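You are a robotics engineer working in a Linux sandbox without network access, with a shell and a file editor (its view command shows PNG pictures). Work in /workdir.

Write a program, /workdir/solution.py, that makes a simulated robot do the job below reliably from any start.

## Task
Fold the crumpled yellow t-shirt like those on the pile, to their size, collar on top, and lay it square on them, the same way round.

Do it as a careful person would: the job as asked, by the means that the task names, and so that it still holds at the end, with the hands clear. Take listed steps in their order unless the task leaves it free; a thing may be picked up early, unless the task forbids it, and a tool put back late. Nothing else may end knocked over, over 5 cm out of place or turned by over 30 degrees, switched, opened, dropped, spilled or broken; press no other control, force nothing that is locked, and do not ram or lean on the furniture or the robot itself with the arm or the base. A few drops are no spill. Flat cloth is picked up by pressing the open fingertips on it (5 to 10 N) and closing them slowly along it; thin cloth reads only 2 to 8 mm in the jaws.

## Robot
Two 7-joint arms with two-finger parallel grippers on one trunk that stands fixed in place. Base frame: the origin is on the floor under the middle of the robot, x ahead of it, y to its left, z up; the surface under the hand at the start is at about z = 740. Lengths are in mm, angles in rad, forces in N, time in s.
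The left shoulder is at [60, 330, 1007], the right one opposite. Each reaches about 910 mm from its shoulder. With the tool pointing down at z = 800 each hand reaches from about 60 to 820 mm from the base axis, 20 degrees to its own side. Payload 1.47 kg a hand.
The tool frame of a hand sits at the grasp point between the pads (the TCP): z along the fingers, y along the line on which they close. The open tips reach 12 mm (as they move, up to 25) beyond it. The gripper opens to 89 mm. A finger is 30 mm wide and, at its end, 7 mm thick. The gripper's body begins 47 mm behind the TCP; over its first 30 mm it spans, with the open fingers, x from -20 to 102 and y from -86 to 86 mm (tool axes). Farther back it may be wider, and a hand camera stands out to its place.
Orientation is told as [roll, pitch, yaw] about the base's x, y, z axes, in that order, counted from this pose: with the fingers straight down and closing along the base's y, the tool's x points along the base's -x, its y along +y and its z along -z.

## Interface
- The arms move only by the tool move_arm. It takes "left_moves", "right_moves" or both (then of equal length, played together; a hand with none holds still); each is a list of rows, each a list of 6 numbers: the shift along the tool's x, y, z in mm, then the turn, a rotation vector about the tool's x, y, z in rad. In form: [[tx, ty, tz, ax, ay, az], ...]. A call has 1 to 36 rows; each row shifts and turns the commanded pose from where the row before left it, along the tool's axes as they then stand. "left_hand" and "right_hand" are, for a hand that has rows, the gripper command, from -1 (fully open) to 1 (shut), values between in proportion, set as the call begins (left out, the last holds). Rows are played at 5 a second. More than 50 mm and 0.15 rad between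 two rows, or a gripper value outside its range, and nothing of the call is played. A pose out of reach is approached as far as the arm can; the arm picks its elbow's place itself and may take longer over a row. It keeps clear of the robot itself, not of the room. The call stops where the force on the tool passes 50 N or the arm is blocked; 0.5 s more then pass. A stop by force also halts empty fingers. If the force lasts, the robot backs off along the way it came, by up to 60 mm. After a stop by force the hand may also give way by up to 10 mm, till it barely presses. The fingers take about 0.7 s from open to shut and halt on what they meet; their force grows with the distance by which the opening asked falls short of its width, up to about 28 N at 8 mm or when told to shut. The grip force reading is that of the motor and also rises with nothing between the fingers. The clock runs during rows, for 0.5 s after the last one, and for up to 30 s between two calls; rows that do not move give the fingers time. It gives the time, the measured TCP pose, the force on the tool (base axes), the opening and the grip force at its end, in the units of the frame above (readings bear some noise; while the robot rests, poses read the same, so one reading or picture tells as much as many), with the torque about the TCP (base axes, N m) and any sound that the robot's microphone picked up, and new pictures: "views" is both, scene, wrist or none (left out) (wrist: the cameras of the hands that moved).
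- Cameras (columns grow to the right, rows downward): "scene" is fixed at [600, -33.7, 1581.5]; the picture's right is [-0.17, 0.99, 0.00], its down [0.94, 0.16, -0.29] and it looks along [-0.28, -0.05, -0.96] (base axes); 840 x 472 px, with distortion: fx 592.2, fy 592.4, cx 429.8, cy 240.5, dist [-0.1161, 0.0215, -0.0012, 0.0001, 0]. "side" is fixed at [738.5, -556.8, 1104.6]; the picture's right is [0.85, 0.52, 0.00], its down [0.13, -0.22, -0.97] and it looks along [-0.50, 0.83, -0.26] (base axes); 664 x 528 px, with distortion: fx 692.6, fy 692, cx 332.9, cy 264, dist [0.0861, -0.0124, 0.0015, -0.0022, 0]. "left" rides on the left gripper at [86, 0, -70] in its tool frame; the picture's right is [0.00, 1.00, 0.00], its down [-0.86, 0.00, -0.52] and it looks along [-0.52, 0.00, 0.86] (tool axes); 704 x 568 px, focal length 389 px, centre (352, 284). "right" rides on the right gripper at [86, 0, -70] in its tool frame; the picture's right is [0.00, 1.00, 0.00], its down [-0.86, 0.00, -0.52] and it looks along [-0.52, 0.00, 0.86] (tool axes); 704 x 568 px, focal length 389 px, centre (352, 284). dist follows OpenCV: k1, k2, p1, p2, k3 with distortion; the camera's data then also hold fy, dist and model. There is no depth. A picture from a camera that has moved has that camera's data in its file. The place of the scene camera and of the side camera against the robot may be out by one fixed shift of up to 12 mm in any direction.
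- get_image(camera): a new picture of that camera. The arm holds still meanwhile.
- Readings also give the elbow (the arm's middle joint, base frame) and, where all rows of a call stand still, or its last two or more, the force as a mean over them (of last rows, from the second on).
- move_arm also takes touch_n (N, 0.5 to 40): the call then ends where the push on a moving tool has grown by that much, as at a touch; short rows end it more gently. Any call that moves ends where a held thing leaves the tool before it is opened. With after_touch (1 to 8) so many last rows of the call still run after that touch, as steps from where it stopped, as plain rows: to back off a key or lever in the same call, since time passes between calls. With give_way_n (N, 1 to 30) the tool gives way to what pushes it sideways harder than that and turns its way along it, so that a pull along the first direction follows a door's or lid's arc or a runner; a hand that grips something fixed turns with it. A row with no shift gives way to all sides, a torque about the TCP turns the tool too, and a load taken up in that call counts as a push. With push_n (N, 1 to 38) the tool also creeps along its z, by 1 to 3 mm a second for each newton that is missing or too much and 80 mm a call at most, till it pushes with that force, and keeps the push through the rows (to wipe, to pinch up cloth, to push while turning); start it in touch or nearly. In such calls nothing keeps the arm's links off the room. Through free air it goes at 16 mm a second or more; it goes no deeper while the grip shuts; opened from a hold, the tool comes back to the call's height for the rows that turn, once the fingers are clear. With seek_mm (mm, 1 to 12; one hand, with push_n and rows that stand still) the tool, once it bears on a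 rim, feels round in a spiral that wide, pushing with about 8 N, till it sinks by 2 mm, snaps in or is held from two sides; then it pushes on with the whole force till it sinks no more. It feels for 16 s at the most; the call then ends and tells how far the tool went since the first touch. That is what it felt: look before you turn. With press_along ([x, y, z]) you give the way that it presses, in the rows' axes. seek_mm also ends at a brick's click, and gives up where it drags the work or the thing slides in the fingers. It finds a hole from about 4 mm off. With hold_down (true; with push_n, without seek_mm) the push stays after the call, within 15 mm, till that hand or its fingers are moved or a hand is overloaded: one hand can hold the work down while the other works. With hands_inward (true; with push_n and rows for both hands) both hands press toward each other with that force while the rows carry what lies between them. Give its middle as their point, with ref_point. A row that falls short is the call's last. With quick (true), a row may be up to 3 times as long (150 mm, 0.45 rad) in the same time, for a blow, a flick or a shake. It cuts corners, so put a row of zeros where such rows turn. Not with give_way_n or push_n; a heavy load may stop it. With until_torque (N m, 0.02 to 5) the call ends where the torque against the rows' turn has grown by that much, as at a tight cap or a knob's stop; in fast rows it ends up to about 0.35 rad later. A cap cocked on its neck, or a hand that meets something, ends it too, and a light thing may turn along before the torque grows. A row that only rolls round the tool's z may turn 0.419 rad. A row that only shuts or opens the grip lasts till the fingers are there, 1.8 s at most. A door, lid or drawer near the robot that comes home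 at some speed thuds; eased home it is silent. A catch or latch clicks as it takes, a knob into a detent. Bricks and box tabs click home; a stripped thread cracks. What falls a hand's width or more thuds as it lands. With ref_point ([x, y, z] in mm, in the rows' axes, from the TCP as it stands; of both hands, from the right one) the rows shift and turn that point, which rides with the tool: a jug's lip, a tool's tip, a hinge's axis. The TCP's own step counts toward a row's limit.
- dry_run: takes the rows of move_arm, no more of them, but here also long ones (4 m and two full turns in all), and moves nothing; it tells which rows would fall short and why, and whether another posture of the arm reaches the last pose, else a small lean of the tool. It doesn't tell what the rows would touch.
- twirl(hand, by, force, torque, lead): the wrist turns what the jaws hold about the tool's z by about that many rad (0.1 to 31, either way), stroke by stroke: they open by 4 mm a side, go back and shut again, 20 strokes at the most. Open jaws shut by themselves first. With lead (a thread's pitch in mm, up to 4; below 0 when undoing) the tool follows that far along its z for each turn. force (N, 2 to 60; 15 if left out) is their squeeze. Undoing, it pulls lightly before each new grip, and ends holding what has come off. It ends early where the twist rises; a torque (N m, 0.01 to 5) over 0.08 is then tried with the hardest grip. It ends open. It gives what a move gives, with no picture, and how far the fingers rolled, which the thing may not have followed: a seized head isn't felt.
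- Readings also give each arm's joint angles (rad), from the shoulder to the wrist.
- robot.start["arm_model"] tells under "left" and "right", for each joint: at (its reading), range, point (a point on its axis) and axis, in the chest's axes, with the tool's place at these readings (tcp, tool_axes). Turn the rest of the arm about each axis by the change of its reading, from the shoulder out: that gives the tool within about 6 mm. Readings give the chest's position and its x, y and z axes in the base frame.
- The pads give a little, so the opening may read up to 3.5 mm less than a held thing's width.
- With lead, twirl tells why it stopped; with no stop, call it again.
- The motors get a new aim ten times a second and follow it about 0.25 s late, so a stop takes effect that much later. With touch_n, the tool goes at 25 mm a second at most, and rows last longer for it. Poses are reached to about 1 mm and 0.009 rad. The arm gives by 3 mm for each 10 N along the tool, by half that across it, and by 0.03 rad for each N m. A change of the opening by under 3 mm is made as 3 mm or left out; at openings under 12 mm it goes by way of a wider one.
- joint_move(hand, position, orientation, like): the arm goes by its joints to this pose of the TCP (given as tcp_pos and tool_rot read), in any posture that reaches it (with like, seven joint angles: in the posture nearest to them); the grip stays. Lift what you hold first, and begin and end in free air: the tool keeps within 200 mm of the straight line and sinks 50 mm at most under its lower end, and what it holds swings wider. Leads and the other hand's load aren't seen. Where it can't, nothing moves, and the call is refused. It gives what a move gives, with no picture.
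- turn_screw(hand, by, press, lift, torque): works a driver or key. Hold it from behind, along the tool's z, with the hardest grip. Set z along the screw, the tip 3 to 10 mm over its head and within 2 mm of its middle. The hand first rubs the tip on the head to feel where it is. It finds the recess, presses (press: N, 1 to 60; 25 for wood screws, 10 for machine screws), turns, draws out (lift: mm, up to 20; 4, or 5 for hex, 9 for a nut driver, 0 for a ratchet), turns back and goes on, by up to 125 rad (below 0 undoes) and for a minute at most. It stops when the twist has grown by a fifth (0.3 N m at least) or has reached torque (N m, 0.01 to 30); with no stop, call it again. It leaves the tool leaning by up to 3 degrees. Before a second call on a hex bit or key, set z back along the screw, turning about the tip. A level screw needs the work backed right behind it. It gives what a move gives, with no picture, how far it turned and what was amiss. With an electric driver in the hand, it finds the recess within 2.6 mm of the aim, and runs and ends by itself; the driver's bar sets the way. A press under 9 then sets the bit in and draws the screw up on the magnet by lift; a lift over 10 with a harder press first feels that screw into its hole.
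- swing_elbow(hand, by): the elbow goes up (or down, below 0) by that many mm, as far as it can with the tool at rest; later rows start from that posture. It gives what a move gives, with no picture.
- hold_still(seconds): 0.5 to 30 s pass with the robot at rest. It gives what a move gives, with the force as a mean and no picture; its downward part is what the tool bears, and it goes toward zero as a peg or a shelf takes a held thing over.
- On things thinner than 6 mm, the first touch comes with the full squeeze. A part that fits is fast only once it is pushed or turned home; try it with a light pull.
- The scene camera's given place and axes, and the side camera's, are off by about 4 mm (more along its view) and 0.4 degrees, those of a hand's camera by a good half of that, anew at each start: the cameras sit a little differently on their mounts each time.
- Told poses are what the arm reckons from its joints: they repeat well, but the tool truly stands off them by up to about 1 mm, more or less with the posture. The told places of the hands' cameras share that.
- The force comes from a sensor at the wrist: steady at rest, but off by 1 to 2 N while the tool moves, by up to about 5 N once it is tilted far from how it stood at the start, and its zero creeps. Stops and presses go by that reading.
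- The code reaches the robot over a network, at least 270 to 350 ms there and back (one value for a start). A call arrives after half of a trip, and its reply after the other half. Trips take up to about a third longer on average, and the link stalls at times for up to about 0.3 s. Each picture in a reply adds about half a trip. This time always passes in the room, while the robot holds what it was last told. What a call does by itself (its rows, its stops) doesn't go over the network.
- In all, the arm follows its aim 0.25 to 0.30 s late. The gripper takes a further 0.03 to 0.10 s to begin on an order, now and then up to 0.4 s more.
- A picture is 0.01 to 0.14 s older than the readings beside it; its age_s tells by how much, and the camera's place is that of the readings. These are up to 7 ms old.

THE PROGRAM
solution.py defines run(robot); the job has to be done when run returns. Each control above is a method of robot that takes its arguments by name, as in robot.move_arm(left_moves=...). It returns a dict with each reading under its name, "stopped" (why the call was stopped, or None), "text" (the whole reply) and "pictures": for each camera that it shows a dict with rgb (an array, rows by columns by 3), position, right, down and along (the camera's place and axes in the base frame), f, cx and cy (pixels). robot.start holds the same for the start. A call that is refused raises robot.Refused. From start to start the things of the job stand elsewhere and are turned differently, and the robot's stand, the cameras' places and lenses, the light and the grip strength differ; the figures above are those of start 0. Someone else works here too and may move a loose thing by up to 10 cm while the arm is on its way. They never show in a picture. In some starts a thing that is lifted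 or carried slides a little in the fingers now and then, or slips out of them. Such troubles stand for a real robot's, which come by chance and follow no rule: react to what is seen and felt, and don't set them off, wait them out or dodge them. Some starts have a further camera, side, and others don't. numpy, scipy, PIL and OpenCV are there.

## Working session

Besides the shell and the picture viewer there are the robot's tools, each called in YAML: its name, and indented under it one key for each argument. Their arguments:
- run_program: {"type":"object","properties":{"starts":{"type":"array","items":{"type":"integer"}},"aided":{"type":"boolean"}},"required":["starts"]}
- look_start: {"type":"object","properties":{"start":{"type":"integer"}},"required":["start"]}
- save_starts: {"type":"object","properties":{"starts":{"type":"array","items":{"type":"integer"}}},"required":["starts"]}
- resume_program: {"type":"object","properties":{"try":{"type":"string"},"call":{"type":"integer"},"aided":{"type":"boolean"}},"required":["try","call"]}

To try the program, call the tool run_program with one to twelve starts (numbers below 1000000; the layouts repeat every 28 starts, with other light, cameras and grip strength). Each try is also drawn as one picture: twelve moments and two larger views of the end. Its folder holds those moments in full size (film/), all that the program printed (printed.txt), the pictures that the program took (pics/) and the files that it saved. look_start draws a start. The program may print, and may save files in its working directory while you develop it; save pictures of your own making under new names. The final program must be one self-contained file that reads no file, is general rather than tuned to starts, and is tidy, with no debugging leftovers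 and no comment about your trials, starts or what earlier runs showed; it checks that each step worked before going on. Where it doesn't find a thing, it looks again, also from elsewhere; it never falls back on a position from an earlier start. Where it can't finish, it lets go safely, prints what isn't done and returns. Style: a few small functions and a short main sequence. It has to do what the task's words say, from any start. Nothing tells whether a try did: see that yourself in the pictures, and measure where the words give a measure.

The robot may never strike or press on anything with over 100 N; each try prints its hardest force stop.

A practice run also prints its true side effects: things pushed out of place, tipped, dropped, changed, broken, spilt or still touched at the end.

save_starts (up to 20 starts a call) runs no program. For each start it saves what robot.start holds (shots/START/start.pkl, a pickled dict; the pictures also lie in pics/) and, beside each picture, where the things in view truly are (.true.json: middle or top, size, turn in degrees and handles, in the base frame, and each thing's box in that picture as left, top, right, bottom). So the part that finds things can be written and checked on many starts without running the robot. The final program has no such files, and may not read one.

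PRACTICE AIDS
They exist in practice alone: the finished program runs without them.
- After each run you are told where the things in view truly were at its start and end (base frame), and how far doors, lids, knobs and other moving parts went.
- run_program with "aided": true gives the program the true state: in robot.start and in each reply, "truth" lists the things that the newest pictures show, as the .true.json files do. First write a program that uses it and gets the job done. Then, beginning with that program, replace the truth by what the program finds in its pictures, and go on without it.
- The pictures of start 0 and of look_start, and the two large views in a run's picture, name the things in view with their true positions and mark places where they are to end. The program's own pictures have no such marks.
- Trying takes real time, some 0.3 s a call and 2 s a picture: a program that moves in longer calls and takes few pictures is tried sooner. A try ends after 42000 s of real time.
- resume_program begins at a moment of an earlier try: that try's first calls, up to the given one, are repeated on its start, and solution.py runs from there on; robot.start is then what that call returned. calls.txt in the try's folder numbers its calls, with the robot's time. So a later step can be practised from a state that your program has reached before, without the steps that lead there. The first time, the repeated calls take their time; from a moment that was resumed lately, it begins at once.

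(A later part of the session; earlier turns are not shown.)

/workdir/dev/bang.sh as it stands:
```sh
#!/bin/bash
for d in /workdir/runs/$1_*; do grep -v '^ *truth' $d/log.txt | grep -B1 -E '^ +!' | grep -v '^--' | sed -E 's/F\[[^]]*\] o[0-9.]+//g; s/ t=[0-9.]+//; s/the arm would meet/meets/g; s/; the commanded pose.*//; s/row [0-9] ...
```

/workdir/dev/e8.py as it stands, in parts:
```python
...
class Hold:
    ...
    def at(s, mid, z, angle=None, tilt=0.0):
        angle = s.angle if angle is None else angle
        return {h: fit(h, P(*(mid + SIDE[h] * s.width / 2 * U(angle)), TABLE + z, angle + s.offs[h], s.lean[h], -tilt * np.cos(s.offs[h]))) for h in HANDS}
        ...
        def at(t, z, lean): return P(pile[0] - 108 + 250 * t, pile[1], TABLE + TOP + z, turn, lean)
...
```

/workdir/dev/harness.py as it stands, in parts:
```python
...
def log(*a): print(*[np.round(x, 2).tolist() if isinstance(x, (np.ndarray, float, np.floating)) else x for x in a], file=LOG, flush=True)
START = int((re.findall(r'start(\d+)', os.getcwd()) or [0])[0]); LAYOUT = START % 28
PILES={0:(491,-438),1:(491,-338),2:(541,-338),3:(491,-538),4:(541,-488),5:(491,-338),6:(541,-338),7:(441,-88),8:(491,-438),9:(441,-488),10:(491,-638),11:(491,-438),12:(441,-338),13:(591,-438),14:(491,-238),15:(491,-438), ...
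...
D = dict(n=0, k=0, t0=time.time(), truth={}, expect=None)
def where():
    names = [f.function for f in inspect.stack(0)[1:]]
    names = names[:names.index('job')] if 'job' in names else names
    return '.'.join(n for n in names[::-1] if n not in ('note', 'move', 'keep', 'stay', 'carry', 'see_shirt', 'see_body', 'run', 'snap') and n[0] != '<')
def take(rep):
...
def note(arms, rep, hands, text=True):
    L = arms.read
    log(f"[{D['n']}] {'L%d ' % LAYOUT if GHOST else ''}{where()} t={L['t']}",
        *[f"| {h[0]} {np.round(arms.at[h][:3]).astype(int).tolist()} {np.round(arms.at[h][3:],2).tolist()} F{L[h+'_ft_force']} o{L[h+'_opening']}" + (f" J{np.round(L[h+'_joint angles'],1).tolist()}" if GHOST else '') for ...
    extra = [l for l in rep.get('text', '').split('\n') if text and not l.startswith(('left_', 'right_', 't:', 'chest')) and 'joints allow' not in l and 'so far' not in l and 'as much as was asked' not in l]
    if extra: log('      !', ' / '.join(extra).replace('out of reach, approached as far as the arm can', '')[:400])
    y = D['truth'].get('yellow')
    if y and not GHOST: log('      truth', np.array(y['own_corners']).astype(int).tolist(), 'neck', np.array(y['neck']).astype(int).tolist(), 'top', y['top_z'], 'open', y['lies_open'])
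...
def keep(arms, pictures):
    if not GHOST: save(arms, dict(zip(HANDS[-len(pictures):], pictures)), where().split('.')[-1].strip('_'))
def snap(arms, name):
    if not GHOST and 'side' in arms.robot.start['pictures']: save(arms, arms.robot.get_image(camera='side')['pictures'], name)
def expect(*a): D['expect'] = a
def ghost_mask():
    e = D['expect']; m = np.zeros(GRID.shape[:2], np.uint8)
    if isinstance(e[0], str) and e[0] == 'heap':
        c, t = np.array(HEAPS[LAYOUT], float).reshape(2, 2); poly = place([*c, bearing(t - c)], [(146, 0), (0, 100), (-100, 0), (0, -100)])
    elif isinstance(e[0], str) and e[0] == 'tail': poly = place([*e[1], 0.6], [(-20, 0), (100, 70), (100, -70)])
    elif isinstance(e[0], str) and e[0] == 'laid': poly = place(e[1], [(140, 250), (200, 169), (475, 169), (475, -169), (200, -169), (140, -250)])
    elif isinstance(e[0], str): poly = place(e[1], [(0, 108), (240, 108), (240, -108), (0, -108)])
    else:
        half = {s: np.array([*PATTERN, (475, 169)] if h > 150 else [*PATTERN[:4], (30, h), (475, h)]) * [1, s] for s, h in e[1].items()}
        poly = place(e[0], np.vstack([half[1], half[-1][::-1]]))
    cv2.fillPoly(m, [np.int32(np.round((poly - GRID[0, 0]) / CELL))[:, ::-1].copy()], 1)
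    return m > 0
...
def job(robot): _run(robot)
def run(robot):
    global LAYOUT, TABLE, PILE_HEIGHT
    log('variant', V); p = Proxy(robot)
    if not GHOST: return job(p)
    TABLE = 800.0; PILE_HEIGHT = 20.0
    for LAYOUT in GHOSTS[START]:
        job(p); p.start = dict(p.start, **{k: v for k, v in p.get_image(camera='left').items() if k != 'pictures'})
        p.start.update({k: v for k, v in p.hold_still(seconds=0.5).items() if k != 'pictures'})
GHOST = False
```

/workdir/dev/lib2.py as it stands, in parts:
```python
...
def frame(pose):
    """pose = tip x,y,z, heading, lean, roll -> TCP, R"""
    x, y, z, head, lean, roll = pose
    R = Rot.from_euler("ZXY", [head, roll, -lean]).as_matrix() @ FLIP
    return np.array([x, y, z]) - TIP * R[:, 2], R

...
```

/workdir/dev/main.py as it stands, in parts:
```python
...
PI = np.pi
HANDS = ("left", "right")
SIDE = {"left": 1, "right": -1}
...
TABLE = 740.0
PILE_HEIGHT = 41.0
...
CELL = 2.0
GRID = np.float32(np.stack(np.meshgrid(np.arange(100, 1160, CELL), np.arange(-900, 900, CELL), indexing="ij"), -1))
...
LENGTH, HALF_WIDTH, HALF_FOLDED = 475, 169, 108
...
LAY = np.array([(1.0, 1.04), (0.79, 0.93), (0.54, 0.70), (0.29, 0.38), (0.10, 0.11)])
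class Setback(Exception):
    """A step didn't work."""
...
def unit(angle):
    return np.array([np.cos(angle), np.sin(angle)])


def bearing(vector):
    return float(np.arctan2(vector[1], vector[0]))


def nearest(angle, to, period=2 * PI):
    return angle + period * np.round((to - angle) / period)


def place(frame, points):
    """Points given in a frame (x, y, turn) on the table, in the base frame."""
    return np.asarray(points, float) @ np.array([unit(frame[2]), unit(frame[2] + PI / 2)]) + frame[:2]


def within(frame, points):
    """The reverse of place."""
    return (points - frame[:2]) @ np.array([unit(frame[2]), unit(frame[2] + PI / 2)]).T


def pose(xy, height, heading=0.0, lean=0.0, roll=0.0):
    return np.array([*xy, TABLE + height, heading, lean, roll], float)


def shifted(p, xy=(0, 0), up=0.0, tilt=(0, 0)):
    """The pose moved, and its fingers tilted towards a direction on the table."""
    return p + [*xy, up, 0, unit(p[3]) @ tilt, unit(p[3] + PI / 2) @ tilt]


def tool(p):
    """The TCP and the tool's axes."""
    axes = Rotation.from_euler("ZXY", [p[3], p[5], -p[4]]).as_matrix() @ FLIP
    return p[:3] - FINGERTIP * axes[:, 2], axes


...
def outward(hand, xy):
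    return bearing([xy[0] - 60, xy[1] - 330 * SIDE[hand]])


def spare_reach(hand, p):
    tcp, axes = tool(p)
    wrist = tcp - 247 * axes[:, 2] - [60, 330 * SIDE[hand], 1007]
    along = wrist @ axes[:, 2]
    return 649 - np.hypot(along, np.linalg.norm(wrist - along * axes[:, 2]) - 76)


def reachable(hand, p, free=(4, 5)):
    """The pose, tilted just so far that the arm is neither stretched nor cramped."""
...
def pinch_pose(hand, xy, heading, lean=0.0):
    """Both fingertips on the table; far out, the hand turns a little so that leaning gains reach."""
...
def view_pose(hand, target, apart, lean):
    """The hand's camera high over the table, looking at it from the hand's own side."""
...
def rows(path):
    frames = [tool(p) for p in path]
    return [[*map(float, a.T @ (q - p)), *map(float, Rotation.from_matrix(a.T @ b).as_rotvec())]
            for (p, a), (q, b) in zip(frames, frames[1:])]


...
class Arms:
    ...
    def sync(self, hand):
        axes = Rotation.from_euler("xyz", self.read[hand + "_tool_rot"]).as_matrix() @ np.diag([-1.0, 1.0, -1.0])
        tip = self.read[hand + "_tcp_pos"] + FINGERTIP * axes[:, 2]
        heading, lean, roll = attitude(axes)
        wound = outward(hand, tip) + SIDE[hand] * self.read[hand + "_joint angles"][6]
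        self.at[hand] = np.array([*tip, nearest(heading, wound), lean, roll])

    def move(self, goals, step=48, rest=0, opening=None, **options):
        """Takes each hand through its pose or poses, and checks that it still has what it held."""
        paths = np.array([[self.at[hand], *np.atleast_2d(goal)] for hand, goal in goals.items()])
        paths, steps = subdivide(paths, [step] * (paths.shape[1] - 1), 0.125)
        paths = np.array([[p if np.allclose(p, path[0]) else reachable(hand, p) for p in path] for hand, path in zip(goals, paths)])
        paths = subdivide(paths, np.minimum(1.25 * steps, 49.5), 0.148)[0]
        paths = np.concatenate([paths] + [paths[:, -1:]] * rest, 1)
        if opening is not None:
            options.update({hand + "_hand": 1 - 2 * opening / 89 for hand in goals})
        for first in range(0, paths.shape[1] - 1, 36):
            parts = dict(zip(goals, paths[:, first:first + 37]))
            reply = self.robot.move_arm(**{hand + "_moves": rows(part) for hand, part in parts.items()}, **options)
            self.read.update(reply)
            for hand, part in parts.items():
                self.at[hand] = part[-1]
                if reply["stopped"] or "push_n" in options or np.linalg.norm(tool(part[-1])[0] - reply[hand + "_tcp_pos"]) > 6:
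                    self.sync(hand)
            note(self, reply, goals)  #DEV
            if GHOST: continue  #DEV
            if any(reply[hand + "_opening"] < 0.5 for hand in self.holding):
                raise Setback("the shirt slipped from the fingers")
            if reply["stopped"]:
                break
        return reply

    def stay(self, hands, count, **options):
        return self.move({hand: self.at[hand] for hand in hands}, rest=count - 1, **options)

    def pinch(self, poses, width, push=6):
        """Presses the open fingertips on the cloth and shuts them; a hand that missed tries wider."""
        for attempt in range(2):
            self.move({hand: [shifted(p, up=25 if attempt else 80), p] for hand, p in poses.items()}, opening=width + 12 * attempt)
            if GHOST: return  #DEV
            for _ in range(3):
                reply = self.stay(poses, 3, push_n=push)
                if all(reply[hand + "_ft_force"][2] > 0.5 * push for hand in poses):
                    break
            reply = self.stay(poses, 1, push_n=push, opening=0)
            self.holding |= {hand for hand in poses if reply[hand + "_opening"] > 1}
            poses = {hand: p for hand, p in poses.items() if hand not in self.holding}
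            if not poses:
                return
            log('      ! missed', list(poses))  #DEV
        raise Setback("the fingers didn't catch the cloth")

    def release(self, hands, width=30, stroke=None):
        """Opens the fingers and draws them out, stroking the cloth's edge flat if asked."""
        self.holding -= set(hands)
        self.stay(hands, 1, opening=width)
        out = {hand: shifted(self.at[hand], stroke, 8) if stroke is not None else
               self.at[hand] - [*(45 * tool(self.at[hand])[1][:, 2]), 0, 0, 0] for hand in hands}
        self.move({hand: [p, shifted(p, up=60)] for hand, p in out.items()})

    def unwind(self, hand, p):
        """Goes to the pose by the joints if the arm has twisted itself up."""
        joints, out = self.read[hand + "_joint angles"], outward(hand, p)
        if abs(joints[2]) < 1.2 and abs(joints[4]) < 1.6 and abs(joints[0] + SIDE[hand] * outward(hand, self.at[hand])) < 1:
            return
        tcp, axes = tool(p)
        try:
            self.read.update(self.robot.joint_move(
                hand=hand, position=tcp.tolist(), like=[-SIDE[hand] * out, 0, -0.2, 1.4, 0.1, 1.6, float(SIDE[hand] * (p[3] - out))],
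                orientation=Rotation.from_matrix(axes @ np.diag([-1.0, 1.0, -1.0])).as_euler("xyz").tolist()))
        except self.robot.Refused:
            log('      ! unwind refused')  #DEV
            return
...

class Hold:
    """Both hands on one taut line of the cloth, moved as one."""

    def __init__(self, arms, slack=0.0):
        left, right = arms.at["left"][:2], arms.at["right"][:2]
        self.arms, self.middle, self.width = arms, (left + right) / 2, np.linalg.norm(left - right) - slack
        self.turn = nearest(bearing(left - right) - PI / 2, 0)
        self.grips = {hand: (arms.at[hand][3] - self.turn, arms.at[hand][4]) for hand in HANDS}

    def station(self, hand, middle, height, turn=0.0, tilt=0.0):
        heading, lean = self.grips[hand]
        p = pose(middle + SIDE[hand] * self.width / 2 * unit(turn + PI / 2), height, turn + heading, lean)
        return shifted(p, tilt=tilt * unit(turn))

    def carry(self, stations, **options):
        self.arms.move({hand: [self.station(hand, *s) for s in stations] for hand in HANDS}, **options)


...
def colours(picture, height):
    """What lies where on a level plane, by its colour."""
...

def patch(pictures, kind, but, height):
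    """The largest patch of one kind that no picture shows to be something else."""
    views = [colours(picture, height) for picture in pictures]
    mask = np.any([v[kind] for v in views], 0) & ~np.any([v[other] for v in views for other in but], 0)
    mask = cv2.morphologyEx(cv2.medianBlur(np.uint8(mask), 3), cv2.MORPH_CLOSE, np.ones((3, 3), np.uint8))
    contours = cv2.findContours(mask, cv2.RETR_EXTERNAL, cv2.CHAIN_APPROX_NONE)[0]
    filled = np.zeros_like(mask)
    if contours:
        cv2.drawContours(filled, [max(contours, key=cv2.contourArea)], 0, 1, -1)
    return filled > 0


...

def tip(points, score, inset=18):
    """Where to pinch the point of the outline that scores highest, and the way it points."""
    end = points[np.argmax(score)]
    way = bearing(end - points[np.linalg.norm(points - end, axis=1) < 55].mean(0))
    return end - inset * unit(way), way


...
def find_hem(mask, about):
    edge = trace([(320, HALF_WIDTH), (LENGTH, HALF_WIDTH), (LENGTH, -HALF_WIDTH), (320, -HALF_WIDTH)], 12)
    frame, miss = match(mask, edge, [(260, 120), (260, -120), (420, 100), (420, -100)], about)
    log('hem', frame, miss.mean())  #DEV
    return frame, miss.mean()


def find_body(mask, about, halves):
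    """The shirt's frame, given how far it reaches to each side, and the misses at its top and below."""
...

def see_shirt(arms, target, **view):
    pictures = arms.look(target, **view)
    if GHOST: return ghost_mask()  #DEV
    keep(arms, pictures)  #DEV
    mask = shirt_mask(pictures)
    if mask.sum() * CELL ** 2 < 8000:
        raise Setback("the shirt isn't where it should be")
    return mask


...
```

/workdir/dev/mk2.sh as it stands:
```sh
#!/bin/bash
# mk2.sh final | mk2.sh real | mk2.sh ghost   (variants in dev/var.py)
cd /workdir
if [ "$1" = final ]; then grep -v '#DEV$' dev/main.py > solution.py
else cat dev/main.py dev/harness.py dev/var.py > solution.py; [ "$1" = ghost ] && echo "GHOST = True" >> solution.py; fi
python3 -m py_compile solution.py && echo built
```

View /tmp/a.png

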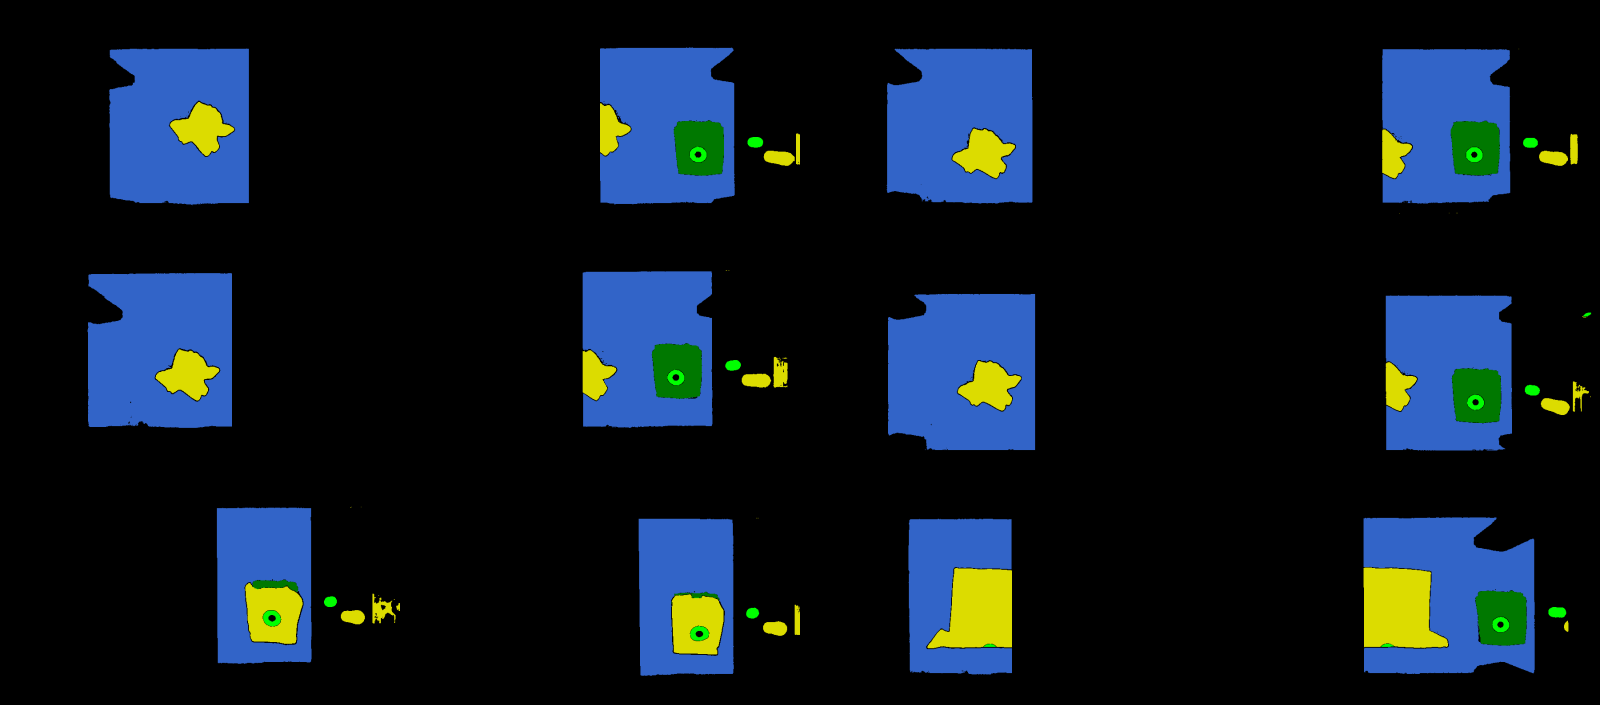

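```bash
cd /workdir; python3 - <<'E'
s=open('dev/main.py').read()
def sub(a,b,n=1):
    global s
    assert s.count(a)>=1,a
    s=s.replace(a,b,n)
def cut(a,b,new):
    global s
    i=s.index(a); j=s.index(b,i) if b else len(s); s=s[:i]+new+s[j:]
sub('''def tool(p):''','''def turned(p, by):
    """The pose with another heading, the fingers pointing as before."""
    return np.array([*p[:3], p[3] + by, *within(np.array([0, 0, by]), p[4:])])


def tool(p):''')
cut('''        for first in range(0, paths.shape[1] - 1, 36):''','''    def stay(''','''        for first in range(0, paths.shape[1] - 1, 36):
            parts = dict(zip(goals, paths[:, first:first + 37]))
            reply = self.robot.move_arm(**{hand + "_moves": rows(part) for hand, part in parts.items()}, **options)
            self.read.update(reply)
            off = {hand: np.linalg.norm(tool(part[-1])[0] - reply[hand + "_tcp_pos"]) for hand, part in parts.items()}
            for hand, part in parts.items():
                self.at[hand] = part[-1]
                if reply["stopped"] or "push_n" in options or off[hand] > 6:
                    self.sync(hand)
            note(self, reply, goals)  #DEV
            if GHOST: self.holding = set()  #DEV
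            if any(reply[hand + "_opening"] < 0.5 for hand in self.holding):
                raise Setback("the shirt slipped from the fingers")
            if reply["stopped"] or max(off.values()) > 15:
                return False
        return True

''')
cut('''    def stay(''','''class Hold:''','''    def stay(self, hands, count, **options):
        self.move({hand: self.at[hand] for hand in hands}, rest=count - 1, **options)

    def twisted(self, hand):
        joints = self.read[hand + "_joint angles"]
        return abs(joints[2]) > 1.2 or abs(joints[4]) > 1.6 or abs(joints[0] + SIDE[hand] * outward(hand, self.at[hand])) > 1.1

    def unwind(self, hand, p):
        """Goes to the pose by the joints, elbow up."""
        p = reachable(hand, p)
        (tcp, axes), out = tool(p), outward(hand, p)
        try:
            self.read.update(self.robot.joint_move(
                hand=hand, position=tcp.tolist(), like=[-SIDE[hand] * out, 0.2, 0, 1.5, 0, 1.3, float(SIDE[hand] * (p[3] - out))],
                orientation=Rotation.from_matrix(axes @ np.diag([-1.0, 1.0, -1.0])).as_euler("xyz").tolist()))
        except self.robot.Refused:
            log('      ! unwind refused')  #DEV
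            return
        self.sync(hand)
        note(self, self.read, [hand], False)  #DEV

    def go(self, poses, **options):
        """Moves empty hands through the air; an arm that twists itself up or falls short goes by its joints."""
        for hand in filter(self.twisted, poses):
            self.unwind(hand, poses[hand])
        arrived = self.move(poses, **options)
        astray = [hand for hand in poses if self.twisted(hand) or not arrived]
        for hand in astray:
            self.unwind(hand, poses[hand])
        if astray:
            self.move(poses)

    def pinch(self, poses, width, push=6):
        """Presses the open fingertips on the cloth and shuts them; a hand that missed tries wider."""
        for attempt in range(2):
            self.go({hand: shifted(p, up=30 if attempt else 80) for hand, p in poses.items()}, opening=width + 12 * attempt)
            self.move(poses)
            if GHOST: return  #DEV
            for _ in range(3):
                self.stay(poses, 3, push_n=push)
                if all(self.read[hand + "_ft_force"][2] > 0.5 * push for hand in poses):
                    break
            self.stay(poses, 1, push_n=push, opening=0)
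            self.holding |= {hand for hand in poses if self.read[hand + "_opening"] > 1}
            poses = {hand: p for hand, p in poses.items() if hand not in self.holding}
            if not poses:
                return
            log('      ! missed', list(poses))  #DEV
        raise Setback("the fingers didn't catch the cloth")

    def release(self, hands, width=30, stroke=None):
        """Opens the fingers and draws them out, stroking the cloth's edge flat if asked."""
        self.holding -= set(hands)
        self.stay(hands, 1, opening=width)
        out = {hand: shifted(self.at[hand], stroke, 8) if stroke is not None else
               self.at[hand] - [*(45 * tool(self.at[hand])[1][:, 2]), 0, 0, 0] for hand in hands}
        self.move({hand: [p, shifted(p, up=60)] for hand, p in out.items()})

    def look(self, target, hands=HANDS, apart=150, lean=0.33):
        self.go({hand: view_pose(hand, target, apart, lean) for hand in hands}, opening=89)
        if GHOST: return []  #DEV
        pictures = [self.robot.get_image(camera=hand)["pictures"][hand] for hand in hands]
        keep(self, pictures)  #DEV
        return pictures


''')
cut('''def patch(''','''def tip(''','''def patch(pictures, kind, height, region=True):
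    """The largest patch of one kind that no picture shows to be something lower."""
    if GHOST: return ghost_mask(kind)  #DEV
    views = [colours(picture, height) for picture in pictures]
    lower = {"shirt": ("mat", "pile"), "pile": ("mat",)}.get(kind, ())
    mask = np.any([v[kind] for v in views], 0) & ~np.any([v[other] for v in views for other in lower], 0) & region
    mask = cv2.morphologyEx(cv2.medianBlur(np.uint8(mask), 3), cv2.MORPH_CLOSE, np.ones((3, 3), np.uint8))
    contours = cv2.findContours(mask, cv2.RETR_EXTERNAL, cv2.CHAIN_APPROX_NONE)[0]
    filled = np.zeros_like(mask)
    if contours:
        cv2.drawContours(filled, [max(contours, key=cv2.contourArea)], 0, 1, -1)
    if filled.sum() * CELL ** 2 < 8000:
        raise Setback(f"the {kind} isn't to be seen")
    return filled > 0


''')
cut('''def see_shirt(''',None,'''def centre_line(mask, frame, first, last):
    """The frame moved onto the middle of a strip, and the strip's edges from first to last."""
    inside, along = within(frame, GRID[mask]), np.linspace(first, last, 7)
    cuts = [inside[np.abs(inside[:, 0] - u) < 8, 1] for u in along]
    if not all(map(len, cuts)):
        raise Setback("the folds didn't come out as they should")
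    edges = np.array([(cut.max(), cut.min()) for cut in cuts])
    log('edges', edges.T.round())  #DEV
    slope, offset = np.polyfit(along, edges.mean(1), 1)
    return np.array([*place(frame, (0, offset)), frame[2] + slope]), edges - (offset + slope * along)[:, None]


def find_pile(pictures):
    middle, _, angle = cv2.minAreaRect(GRID[patch(pictures, "pile", PILE_HEIGHT - 6)])
    log('pile', np.array(middle), angle)  #DEV
    return np.array([*middle, nearest(np.radians(angle), 0, PI / 2)])


class Room:
    """Where the pile is, and where there is room on the mat."""

    def __init__(self, arms):
        expect('heap')  #DEV
        heap = GRID[patch([arms.robot.start["pictures"][hand] for hand in HANDS], "shirt", 20)].mean(0)
        pictures = arms.look((520, heap[1] - 100))
        self.arms, self.pile = arms, find_pile(pictures)
        (self.near, right), (_, self.left) = np.percentile(GRID[patch(pictures, "mat", 0)], [0.3, 99.7], 0)
        self.clear = GRID[..., 1] > right - 30
        middle = np.clip(45, self.pile[1] + 400, self.left - 290)
        self.collar = np.array([max(self.near - 25, 270 - 0.3 * max(middle - 100, 0)), middle])
        log('room', self.near, self.left, self.collar)  #DEV

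    def shirt(self, target, height=4, **view):
        return patch(self.arms.look(target, **view), "shirt", height, self.clear)

    def body(self, expected, halves):
        expect(expected, halves)  #DEV
        mask = self.shirt(place(expected, (LENGTH / 2, 0)), 4 if min(halves.values()) > HALF_FOLDED else 8)
        return (mask, *find_body(mask, expected[2], halves))


# ---- The steps

def take_sleeves(arms, room):
    """Hangs the shirt by its outermost tip, trails it on the table and pinches the tail's right end."""
    points = GRID[room.shirt((room.near + 290, room.pile[1] + 450))]
    xy, way = tip(points, np.linalg.norm(points - points.mean(0), axis=1) + 0.1 * points[:, 1])
    start, drag = np.array([max(room.near + 80, 320), np.clip(-130, room.pile[1] + 290, room.left - 440)]), 0.6
    arms.go({"right": pose((380, min(start[1] - 330, -300)), 360, 0.8, 0.2)})
    arms.pinch({"left": pinch_pose("left", xy, nearest(way, 0))}, 40)
    arms.move({"left": [shifted(arms.at["left"], up=100), pose(start, 600, 0.1, 1)]}, rest=2)
    arms.move({"left": [pose(start + far * unit(drag), *rest) for far, *rest in ((185, 555, 0.4, 1), (370, 480, 0.6, 1), (560, 370, 0.2, 0.85))]}, step=40)
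    expect('tail', start + 330 * unit(drag))  #DEV
    points = GRID[room.shirt(start + 330 * unit(drag), hands=["right"], apart=230, lean=0.6)]
    xy, way = tip(points, points @ unit(drag + PI + 0.4))
    p = pinch_pose("right", xy, nearest(way, 0.8, PI), 0.25)
    arms.go({"right": shifted(p, (-40, -130), 130)})
    arms.pinch({"right": p}, 40)


def lay_out(arms, room):
    """Stretches the shirt between its sleeves and lays it down towards the robot."""
    end, drop = np.array([max(room.collar[0] + 100, room.near + 90), room.collar[1]]), 355
    hold = Hold(arms)
    hold.grips = {hand: (nearest(PI / 2, heading, PI), 0) for hand, (heading, _) in hold.grips.items()}
    hold.width = min(hold.width, 430)
    if GHOST: hold.width = 430  #DEV
    arms.move({hand: [shifted(arms.at[hand], up=70 * (hand == "right")), hold.station(hand, end + (260, 0), drop + 20)] for hand in HANDS})
    if GHOST: arms.move({hand: shifted(arms.at[hand], (0, SIDE[hand] * 35)) for hand in HANDS})  #DEV
    if GHOST: return hold.__setattr__('width', 495), hold.carry([(end + (left * (drop + 25), 0), high * drop) for left, high in LAY] + [(end, 14)]), arms.release(HANDS)  #DEV
    arms.move({hand: shifted(arms.at[hand], (0, SIDE[hand] * 130)) for hand in HANDS}, step=5, touch_n=3)
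    hold.width = Hold(arms, 5).width
    log('width', hold.width)  #DEV
    hold.carry([(end + (left * (drop + 25), 0), high * drop) for left, high in LAY] + [(end, 14)], step=40)
    arms.release(HANDS)


def open_collar(arms, room):
    """Lifts the hem till the top of the shirt, which lies folded back, falls open; lays it down again."""
    expect('laid', np.r_[room.collar - (40, 0), 0])  #DEV
    mask = room.shirt(room.collar + (260, 0))
    hem, miss = find_hem(mask, 0)
    if miss > 7:
        raise Setback("the shirt didn't spread out")
    inside = within(hem, GRID[mask])
    fold = inside[np.abs(inside[:, 1]) < 60, 0].min()
    log('fold', fold)  #DEV
    arms.pinch({hand: pinch_pose(hand, place(hem, (LENGTH - 20, SIDE[hand] * 148)), hem[2], 0.2) for hand in HANDS}, 32)
    hold, end = Hold(arms, -2), room.collar + (LENGTH - 20, 0)
    top, height = place(hem, (fold + V['du'], 0)), (LENGTH - 20 - fold + V['dz']) / LAY[0, 1]
    hold.carry([(hold.middle + left * (top - hold.middle), 8 + high * height, hold.turn) for left, high in LAY[::-1]], step=35, rest=3)
    hold.carry([(end + left * (top - end), high * height, left * hold.turn) for left, high in LAY[1:]] + [(end, 14)], step=35)
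    arms.release(HANDS)


def lift_shoulders(arms, mask, body):
    """Lifts the shoulders a little, so that a collar that has rolled under springs out."""
    inside = within(body, GRID[mask])
    tops = {hand: inside[np.abs(inside[:, 1] - SIDE[hand] * 150) < 10, 0].min() for hand in HANDS}
    arms.pinch({hand: pinch_pose(hand, place(body, (tops[hand] + 22, SIDE[hand] * 150)), body[2], 0.25) for hand in HANDS}, 30)
    hold = Hold(arms, -4)
    hold.carry([(hold.middle + 0.3 * V['lift'] * unit(body[2]), V['lift'], hold.turn, -0.5)], step=20, rest=2)
    snap(arms, 'shoulders')  #DEV
    hold.carry([(hold.middle - back * unit(body[2]), height, hold.turn, tilt) for back, height, tilt in ((0, 40, -0.5), (12, 14, 0))], step=20)
    arms.release(HANDS)


def arc(p, line, out, share, rise, tilt=0.0):
    """The pose after that share of half a turn about a fold line; out points from the line to the pose."""
    radius, angle = (p[:2] - line) @ out, share * PI
    p = turned(p, 2 * share * (nearest(bearing(out) + PI / 2, p[3], PI) - p[3]))
    p = shifted(p, radius * (np.cos(angle) - 1) * out, tilt=tilt * out)
    p[2] = TABLE + 8 + 0.85 * radius * np.sin(angle) + (rise - 8) * share
    return p


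def fold_side(arms, mask, body, side, drag):
    """Turns one side over by its sleeve and hem corner, after drawing the shirt that far to this side."""
    near, far = HANDS[::side]
    out = side * unit(body[2] + PI / 2)
    points = GRID[mask][within(body, GRID[mask])[:, 0] < 230]
    sleeve = tip(points, points @ (out - 0.3 * unit(body[2])), 21)[0]
    inside = within(body, GRID[mask])
    edge = (side * inside[np.abs(inside[:, 0] - V['grip']) < 12, 1]).max()
    arms.pinch({near: pinch_pose(near, sleeve, body[2], 0.25), far: pinch_pose(far, place(body, (V['grip'], side * (edge - 16))), body[2], 0.1)}, 32)
    line, start = place(body, (0, side * (HALF_FOLDED + 9))), dict(arms.at)

    def station(hand, share, tilt, slide=drag):
        return shifted(arc(start[hand], line, out, share, 24, tilt), slide * out)

    stations = [(0.15, 0)] + [(share, drag) for share in np.linspace(0.15, 1, 8)]
    arms.move({far: [station(far, share, 0.7 * share, slide) for share, slide in stations],
               near: [station(near, min(share, 0.75), -0.25 * share, slide) for share, slide in stations]}, step=25)
    snap(arms, 'over')  #DEV
    arms.release([far])
    arms.go({far: pose(place(body, (330, -side * 330)), 300, body[2], 0.3)})
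    arms.move({near: [station(near, 0.87, 0.3), station(near, 1, 0.6)]}, step=25)
    arms.release([near], stroke=-V['wipe'] * out)
    return body + [*(drag * out), 0]


def fold_sides(arms, room):
    halves = {1: HALF_WIDTH, -1: HALF_WIDTH}
    mask, body, top, below = room.body(np.array([*room.collar, 0]), halves)
    if top > 4.5 or GHOST:
        lift_shoulders(arms, mask, body)
        mask, body, top, below = room.body(body, halves)
    if top > 16 or below > 18:
        raise Setback("the shirt doesn't lie flat")
    first = -1 if body[1] > -10 else 1
    goal = np.clip(first * 45, room.pile[1] + 290, room.left - 185)
    for side, drag in ((first, max(first * (goal - body[1]), 0)), (-first, 0)):
        body = fold_side(arms, mask, body, side, drag)
        halves[side] = HALF_FOLDED
        mask, body, top, below = room.body(body, halves)
    return mask, body


def fold_half(arms, mask, body):
    """Turns the hem over onto the collar."""
    body, edges = centre_line(mask, body, 70, LENGTH - 25)
    arms.pinch({hand: pinch_pose(hand, place(body, (LENGTH - 22, edge - SIDE[hand] * 24)), body[2] - SIDE[hand] * PI / 2, 0.55)
                for hand, edge in zip(HANDS, edges[-1])}, 38, 7)
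    line, out, start = place(body, (V['line'], 0)), unit(body[2]), dict(arms.at)
    arms.move({hand: [arc(start[hand], line, out, share, 46, V['htilt'] * share) for share in np.linspace(0, 1, 9)[1:]] for hand in HANDS}, step=25)
    snap(arms, 'half')  #DEV
    arms.release(HANDS)
    return body


def slide_pile(arms, pile, to):
    """Pushes the pile sideways by its foot, with the open fingers; to the right they reach in under what lies on it."""
    way, lean, height, contact = (1, 0, -5, 131) if to > pile[1] else (-1, 0.75, 6, 110)
    start, end = (pose((pile[0], y - way * gap), height, way * PI / 2, lean) for y, gap in ((pile[1], contact + 25), (to, contact)))
    arms.go({"right": shifted(start, up=140)}, opening=89)
    arms.move({"right": start})
    arms.move({"right": end}, step=14)
    snap(arms, 'slid')  #DEV
    arms.move({"right": [shifted(end, (0, -way * 25)), shifted(end, (0, -way * 25), 140)]})
    if GHOST: D['slid'] = to - PILES[LAYOUT][1]  #DEV


def fetch_pile(arms, room):
    """Slides the pile to where the left hand reaches over all of it; returns where it lies."""
    arms.go({"left": view_pose("left", (450, max(room.pile[1] + 400, 0)), 150, 0.33)})
    room.pile = pile = find_pile(arms.look(room.pile[:2], ["right"], 0))
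    for shift in range(0, 300, 10):
        if spare_reach("left", reachable("left", pose(pile[:2] + (135, 85 + shift), 300, -PI / 2, 0.6))) > 24:
            break
    if shift:
        slide_pile(arms, pile, pile[1] + shift + 20)
        pile = find_pile(arms.look(pile[:2] + (0, shift + 20), ["right"], 0))
    return pile


def stack(arms, room, body, pile):
    """Lifts the packet by its fold and lays it on the pile from the far edge to the near one."""
    expect('packet', body)  #DEV
    mask = room.shirt(place(body, (160, 0)), 15)
    spine = np.percentile(within(body, GRID[mask])[:, 0], 99)
    body, edges = centre_line(mask, body, 80, spine - 15)
    log('spine', spine)  #DEV
    grips = {hand: place(body, (spine - V['inset'], edge - SIDE[hand] * 22)) for hand, edge in zip(HANDS, edges[-1])}
    arms.go({"right": pose(grips["right"] - (60, 100), 260, 0.3 - PI / 2)})
    arms.pinch({hand: pinch_pose(hand, grips[hand], body[2] - PI / 2, lean) for hand, lean in zip(HANDS, (0.6, -0.1))}, 44, 7)
    hold = Hold(arms, -3)
    hold.carry([(hold.middle - back * unit(body[2]), height, hold.turn) for back, height in ((20, 90), (60, 190), (100, 300))], step=30, rest=2)
    snap(arms, 'spine')  #DEV

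    def station(left, height):
        return place(pile, (230 * left - 95, 0)), PILE_HEIGHT + height, pile[2], V['stilt'] * (1 - left)

    hold.carry([station(1, 262)], step=30, rest=3)
    hold.carry([station(left, 8 + high * 228) for left, high in LAY] + [station(0, 24)], step=25)
    snap(arms, 'on')  #DEV
    arms.release(HANDS, 36, stroke=-35 * unit(pile[2]) if V['stroke'] else None)
    arms.move({"left": shifted(arms.at["left"], (0, 100), 80)})
    arms.go({"left": pose((480, max(pile[1] + 550, 150)), 360, -PI / 2, 0.3)})


def run(robot):
    arms = Arms(robot)
    room = Room(arms)
    try:
        take_sleeves(arms, room)
        lay_out(arms, room)
        open_collar(arms, room)
        body = fold_half(arms, *fold_sides(arms, room))
        pile = fetch_pile(arms, room)
        stack(arms, room, body, pile)
        if pile[1] > room.pile[1]:
            slide_pile(arms, pile, room.pile[1])
        arms.look(room.pile[:2], ["right"], 0)
        snap(arms, 'end')  #DEV
    except Setback as why:
        print("Not done:", why)
        log('      ! setback', why)  #DEV
        arms.release(HANDS)
''')
open('dev/main.py','w').write(s)
s=open('dev/harness.py').read()
sub("""+ (f" J{np.round(L[h+'_joint angles'],1).tolist()}" if GHOST else '')""","""+ f" J{np.round(L[h+'_joint angles'],1).tolist()}" """)
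sub("'see_shirt', 'see_body', 'run', 'snap')","'shirt', 'body', 'run', 'snap')")
sub("where().split('.')[-1].strip('_'))","([w for w in where().split('.') if w not in ('look', '')] or ['final'])[-1].strip('_'))")
sub("""def ghost_mask():
    e = D['expect']; m = np.zeros(GRID.shape[:2], np.uint8)
    if isinstance(e[0], str) and e[0] == 'heap':""","""def ghost_mask(kind):
    e = D['expect']; m = np.zeros(GRID.shape[:2], np.uint8)
    if kind == 'pile': poly = place([*PILES[LAYOUT], 0], [(116, 105), (116, -105), (-116, -105), (-116, 105)]) + (0, D['slid'])
    elif kind == 'mat': poly = place([*PILES[LAYOUT], 0], [(449, 843), (449, -172), (-251, -172), (-251, 843)])
    elif isinstance(e[0], str) and e[0] == 'heap':""")
sub("""        job(p); p.start""","""        D['slid'] = 0; job(p); p.start""")
sub("TABLE = 800.0; PILE_HEIGHT = 20.0","TABLE = 810.0; PILE_HEIGHT = 20.0")
open('dev/harness.py','w').write(s)
E
cat > dev/var.py <<'E'
ORDER = [0, 2, 3, 4, 7, 10, 12, 13, 14, 21, 23, 27]
K = ORDER.index(START) if START in ORDER else START
V = dict(dz=(-25, -10)[K // 6 % 2], du=(0, -15)[K // 3 % 2], lift=(65, 90, 115)[K % 3], grip=(450, 420, 390)[(K + 1) % 3], wipe=(45, 25)[K % 2],
         line=(256, 264)[K // 2 % 2], htilt=(0, 0.3)[K // 4 % 2], inset=(20, 12)[K // 3 % 2], stilt=(0.3, 0.7)[K % 2], stroke=K // 2 % 2 == 0)
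if START in (7, 27, 21): V['grip'] = 390 if START != 21 else 420
GHOSTS = {27: [7], 55: [10], 83: [27], 111: [0]}
if START in (55, 83, 111): V['grip'] = 400
E
dev/mk2.sh ghost
```

```text
built
```

run_program:
  starts: [27,55,83,111]

```text
start 27: the program ran to its end; ended at 222 s after 80 calls; force stops 0; side effects: none; picture: runs/021_start27/film.png
truly, at the start (base frame, mm): yellow t-shirt middle [645.0, 217.0, 766.0], its own corners (two of the hem, then the upper outer ends) [[591.0, 192.0, 746.0], [616.0, 240.0, 742.0], [656.0, 184.0, 741.0], [638.0, 363.0, 747.0]], the middle of its top edge [684.0, 257.0, 742.0], 21% lying open; folded teal t-shirt middle [641.0, -288.0, 771.0], turned -89.0 degrees
truly, at the end (base frame, mm): yellow t-shirt middle [645.0, 217.0, 766.0], its own corners (two of the hem, then the upper outer ends) [[591.0, 192.0, 746.0], [616.0, 240.0, 742.0], [656.0, 184.0, 741.0], [638.0, 363.0, 747.0]], the middle of its top edge [684.0, 257.0, 742.0], 21% lying open

start 55: the program ran to its end; ended at 267 s after 92 calls; force stops 0; side effects: none; picture: runs/021_start55/film.png
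truly, at the start (base frame, mm): yellow t-shirt middle [645.0, 217.0, 766.0], its own corners (two of the hem, then the upper outer ends) [[591.0, 192.0, 746.0], [616.0, 240.0, 742.0], [656.0, 184.0, 741.0], [638.0, 363.0, 747.0]], the middle of its top edge [684.0, 257.0, 742.0], 21% lying open; folded teal t-shirt middle [641.0, -288.0, 771.0], turned -89.0 degrees; folded grey t-shirt middle [639.0, -296.0, 750.0], turned -91.0 degrees
truly, at the end (base frame, mm): yellow t-shirt middle [645.0, 217.0, 766.0], its own corners (two of the hem, then the upper outer ends) [[591.0, 192.0, 746.0], [616.0, 240.0, 742.0], [656.0, 184.0, 741.0], [638.0, 363.0, 747.0]], the middle of its top edge [684.0, 257.0, 742.0], 21% lying open

start 83: the program ran to its end; ended at 223 s after 75 calls; force stops 0; side effects: none; picture: runs/021_start83/film.png
truly, at the start (base frame, mm): yellow t-shirt middle [645.0, 217.0, 766.0], its own corners (two of the hem, then the upper outer ends) [[591.0, 192.0, 746.0], [616.0, 240.0, 742.0], [656.0, 184.0, 741.0], [638.0, 363.0, 747.0]], the middle of its top edge [684.0, 257.0, 742.0], 21% lying open; folded teal t-shirt middle [641.0, -288.0, 771.0], turned -89.0 degrees; folded grey t-shirt middle [639.0, -296.0, 750.0], turned -91.0 degrees
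truly, at the end (base frame, mm): yellow t-shirt middle [645.0, 217.0, 766.0], its own corners (two of the hem, then the upper outer ends) [[591.0, 192.0, 746.0], [616.0, 240.0, 742.0], [656.0, 184.0, 741.0], [638.0, 363.0, 747.0]], the middle of its top edge [684.0, 257.0, 742.0], 21% lying open

start 111: the program ran to its end; ended at 220 s after 75 calls; force stops 0; side effects: none; picture: runs/021_start111/film.png
truly, at the start (base frame, mm): yellow t-shirt middle [645.0, 217.0, 766.0], its own corners (two of the hem, then the upper outer ends) [[591.0, 192.0, 746.0], [616.0, 240.0, 742.0], [656.0, 184.0, 741.0], [638.0, 363.0, 747.0]], the middle of its top edge [684.0, 257.0, 742.0], 21% lying open
truly, at the end (base frame, mm): yellow t-shirt middle [645.0, 217.0, 766.0], its own corners (two of the hem, then the upper outer ends) [[591.0, 192.0, 746.0], [616.0, 240.0, 742.0], [656.0, 184.0, 741.0], [638.0, 363.0, 747.0]], the middle of its top edge [684.0, 257.0, 742.0], 21% lying open
```

```bash
cd /workdir; dev/bang.sh 021 12 330 J; grep -c unwind runs/021_*/log.txt; grep -h unwind runs/021_*/log.txt | sed -E 's/F\[[^]]*\] o[0-9.]+//g; s/ t=[0-9.]+//; s/, /,/g' | cut -c1-170
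```

```text
55: [6] L10 take_sleeves | l [329,-233,1394] [0.16,1.53,-0.56] J[1.9,0.8,-1.3,0.6,-0.6,1.4,1.7] ! left hand : (row 28: meets the robot's body; short by 3.0 mm and 0.087 rad)
83: [47] L27 fold_sides.fold_side | r [766,117,858] [-0.0,0.67,0.5] J[1.0,1.1,-0.7,1.2,1.2,0.3,0.1] | l [501,128,929] [0.0,0.25,-0.11] J[0.4,-0.1,0.0,2.3,0.0,0.7,0.4] ! left hand : (row 11: meets the other arm; short by 15.0 mm and 0.017 rad)
runs/021_start111/log.txt:3
runs/021_start27/log.txt:6
runs/021_start55/log.txt:7
runs/021_start83/log.txt:2
[1] L0 __init__.look.go.unwind | l [509,131,1257] [-1.56,0.37,0.03]  J[-0.1,0.2,0.4,1.0,0.3,1.8,-1.2]
[52] L0 fold_sides.look.go.unwind | l [500,165,1265] [-1.57,0.36,0.04]  J[-0.2,0.1,0.4,1.0,0.3,1.9,-1.3]
[71] L0 stack.go.unwind | l [480,150,1170] [-1.57,0.3,-0.0]  J[0.6,-0.1,-0.4,1.5,0.3,1.6,-1.3]
[1] L7 __init__.look.go.unwind | l [490,481,1227] [-1.57,0.18,0.08]  J[-0.9,0.2,0.5,1.0,0.1,2.0,-1.9]
[38] L7 fold_sides.fold_side.go.unwind | l [537,641,1109] [-0.0,0.3,-0.0]  J[-0.7,0.1,0.0,1.5,0.2,1.3,-0.7]
[50] L7 fold_sides.fold_side.go.unwind | r [533,-130,1110] [-0.01,0.3,-0.0]  J[0.4,-0.1,0.0,1.8,-0.1,1.2,0.5]
[55] L7 fold_sides.look.go.unwind | l [439,395,1267] [-1.57,0.32,0.01]  J[-0.8,0.1,0.4,1.0,0.3,2.2,-1.8]
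[74] L7 stack.go.unwind | l [480,463,1170] [-1.57,0.3,-0.0]  J[-0.9,0.1,0.4,1.3,0.2,1.9,-2.0]
[77] L7 look.go.unwind | r [440,-139,1282] [1.57,0.33,0.0]  J[1.5,0.0,-1.2,1.1,0.4,2.0,-1.2]
[18] L10 open_collar.look.go.unwind | l [514,137,1247] [-1.57,0.38,0.04]  J[-0.0,0.1,0.3,1.1,0.3,1.8,-1.2]
[43] L10 fold_sides.look.go.unwind | l [499,223,1266] [-1.57,0.35,0.04]  J[-0.4,0.1,0.5,1.0,0.3,1.9,-1.4]
[46] L10 fold_sides.fold_side.pinch.go.unwind | r [405,-224,902] [0.0,0.25,-0.0]  J[-0.7,-0.9,1.0,2.7,0.8,1.0,-0.3]
[53] L10 fold_sides.fold_side.go.unwind | l [598,349,1110] [0.0,0.3,0.0]  J[-0.1,-0.1,0.1,1.7,0.0,1.2,-0.0]
[58] L10 fold_sides.look.go.unwind | r [500,-190,1265] [1.57,0.36,-0.03]  J[-0.3,0.1,0.4,1.0,0.3,1.9,-1.3]
[75] L10 stack.pinch.go.unwind | r [486,-68,900] [-1.57,-0.1,0.0]  J[0.6,0.1,-0.1,2.1,0.1,0.9,2.0]
[84] L10 stack.go.unwind | l [479,150,1170] [-1.57,0.3,0.0]  J[0.5,-0.1,-0.3,1.5,0.3,1.6,-1.3]
[1] L27 __init__.look.go.unwind | l [505,329,1251] [-1.57,0.32,0.05]  J[-0.5,0.1,0.3,1.0,0.3,2.0,-1.6]
[44] L27 fold_sides.fold_side.pinch.go.unwind | l [502,243,902] [0.0,0.25,-0.0]  J[0.3,-0.2,-0.1,2.4,-0.1,0.6,0.3]
```

```bash
cd /workdir; python3 - <<'E'
s=open('dev/main.py').read()
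def sub(a,b,n=1):
    global s
    assert s.count(a)>=1,a
    s=s.replace(a,b,n)
sub("""    start, drag = np.array([max(room.near + 80, 320), np.clip(-130, room.pile[1] + 290, room.left - 440)]), 0.6
""","""    across = np.clip(-130, room.pile[1] + 290, room.left - 440)
    start, drag = np.array([max(room.near + 80, 320, 230 - 0.7 * across), across]), 0.6
""")
sub("""    arms.pinch({near: pinch_pose(near, sleeve, body[2], 0.25), far: pinch_pose(far, place(body, (V['grip'], side * (edge - 16))), body[2], 0.1)}, 32)
""","""    arms.pinch({near: pinch_pose(near, sleeve, body[2], np.interp(sleeve[0], (400, 500), (0.25, 0.6))),
                far: pinch_pose(far, place(body, (V['grip'], side * (edge - 16))), body[2], 0.1)}, 32)
""")
open('dev/main.py','w').write(s)
E
dev/mk2.sh real
```

```text
built
```

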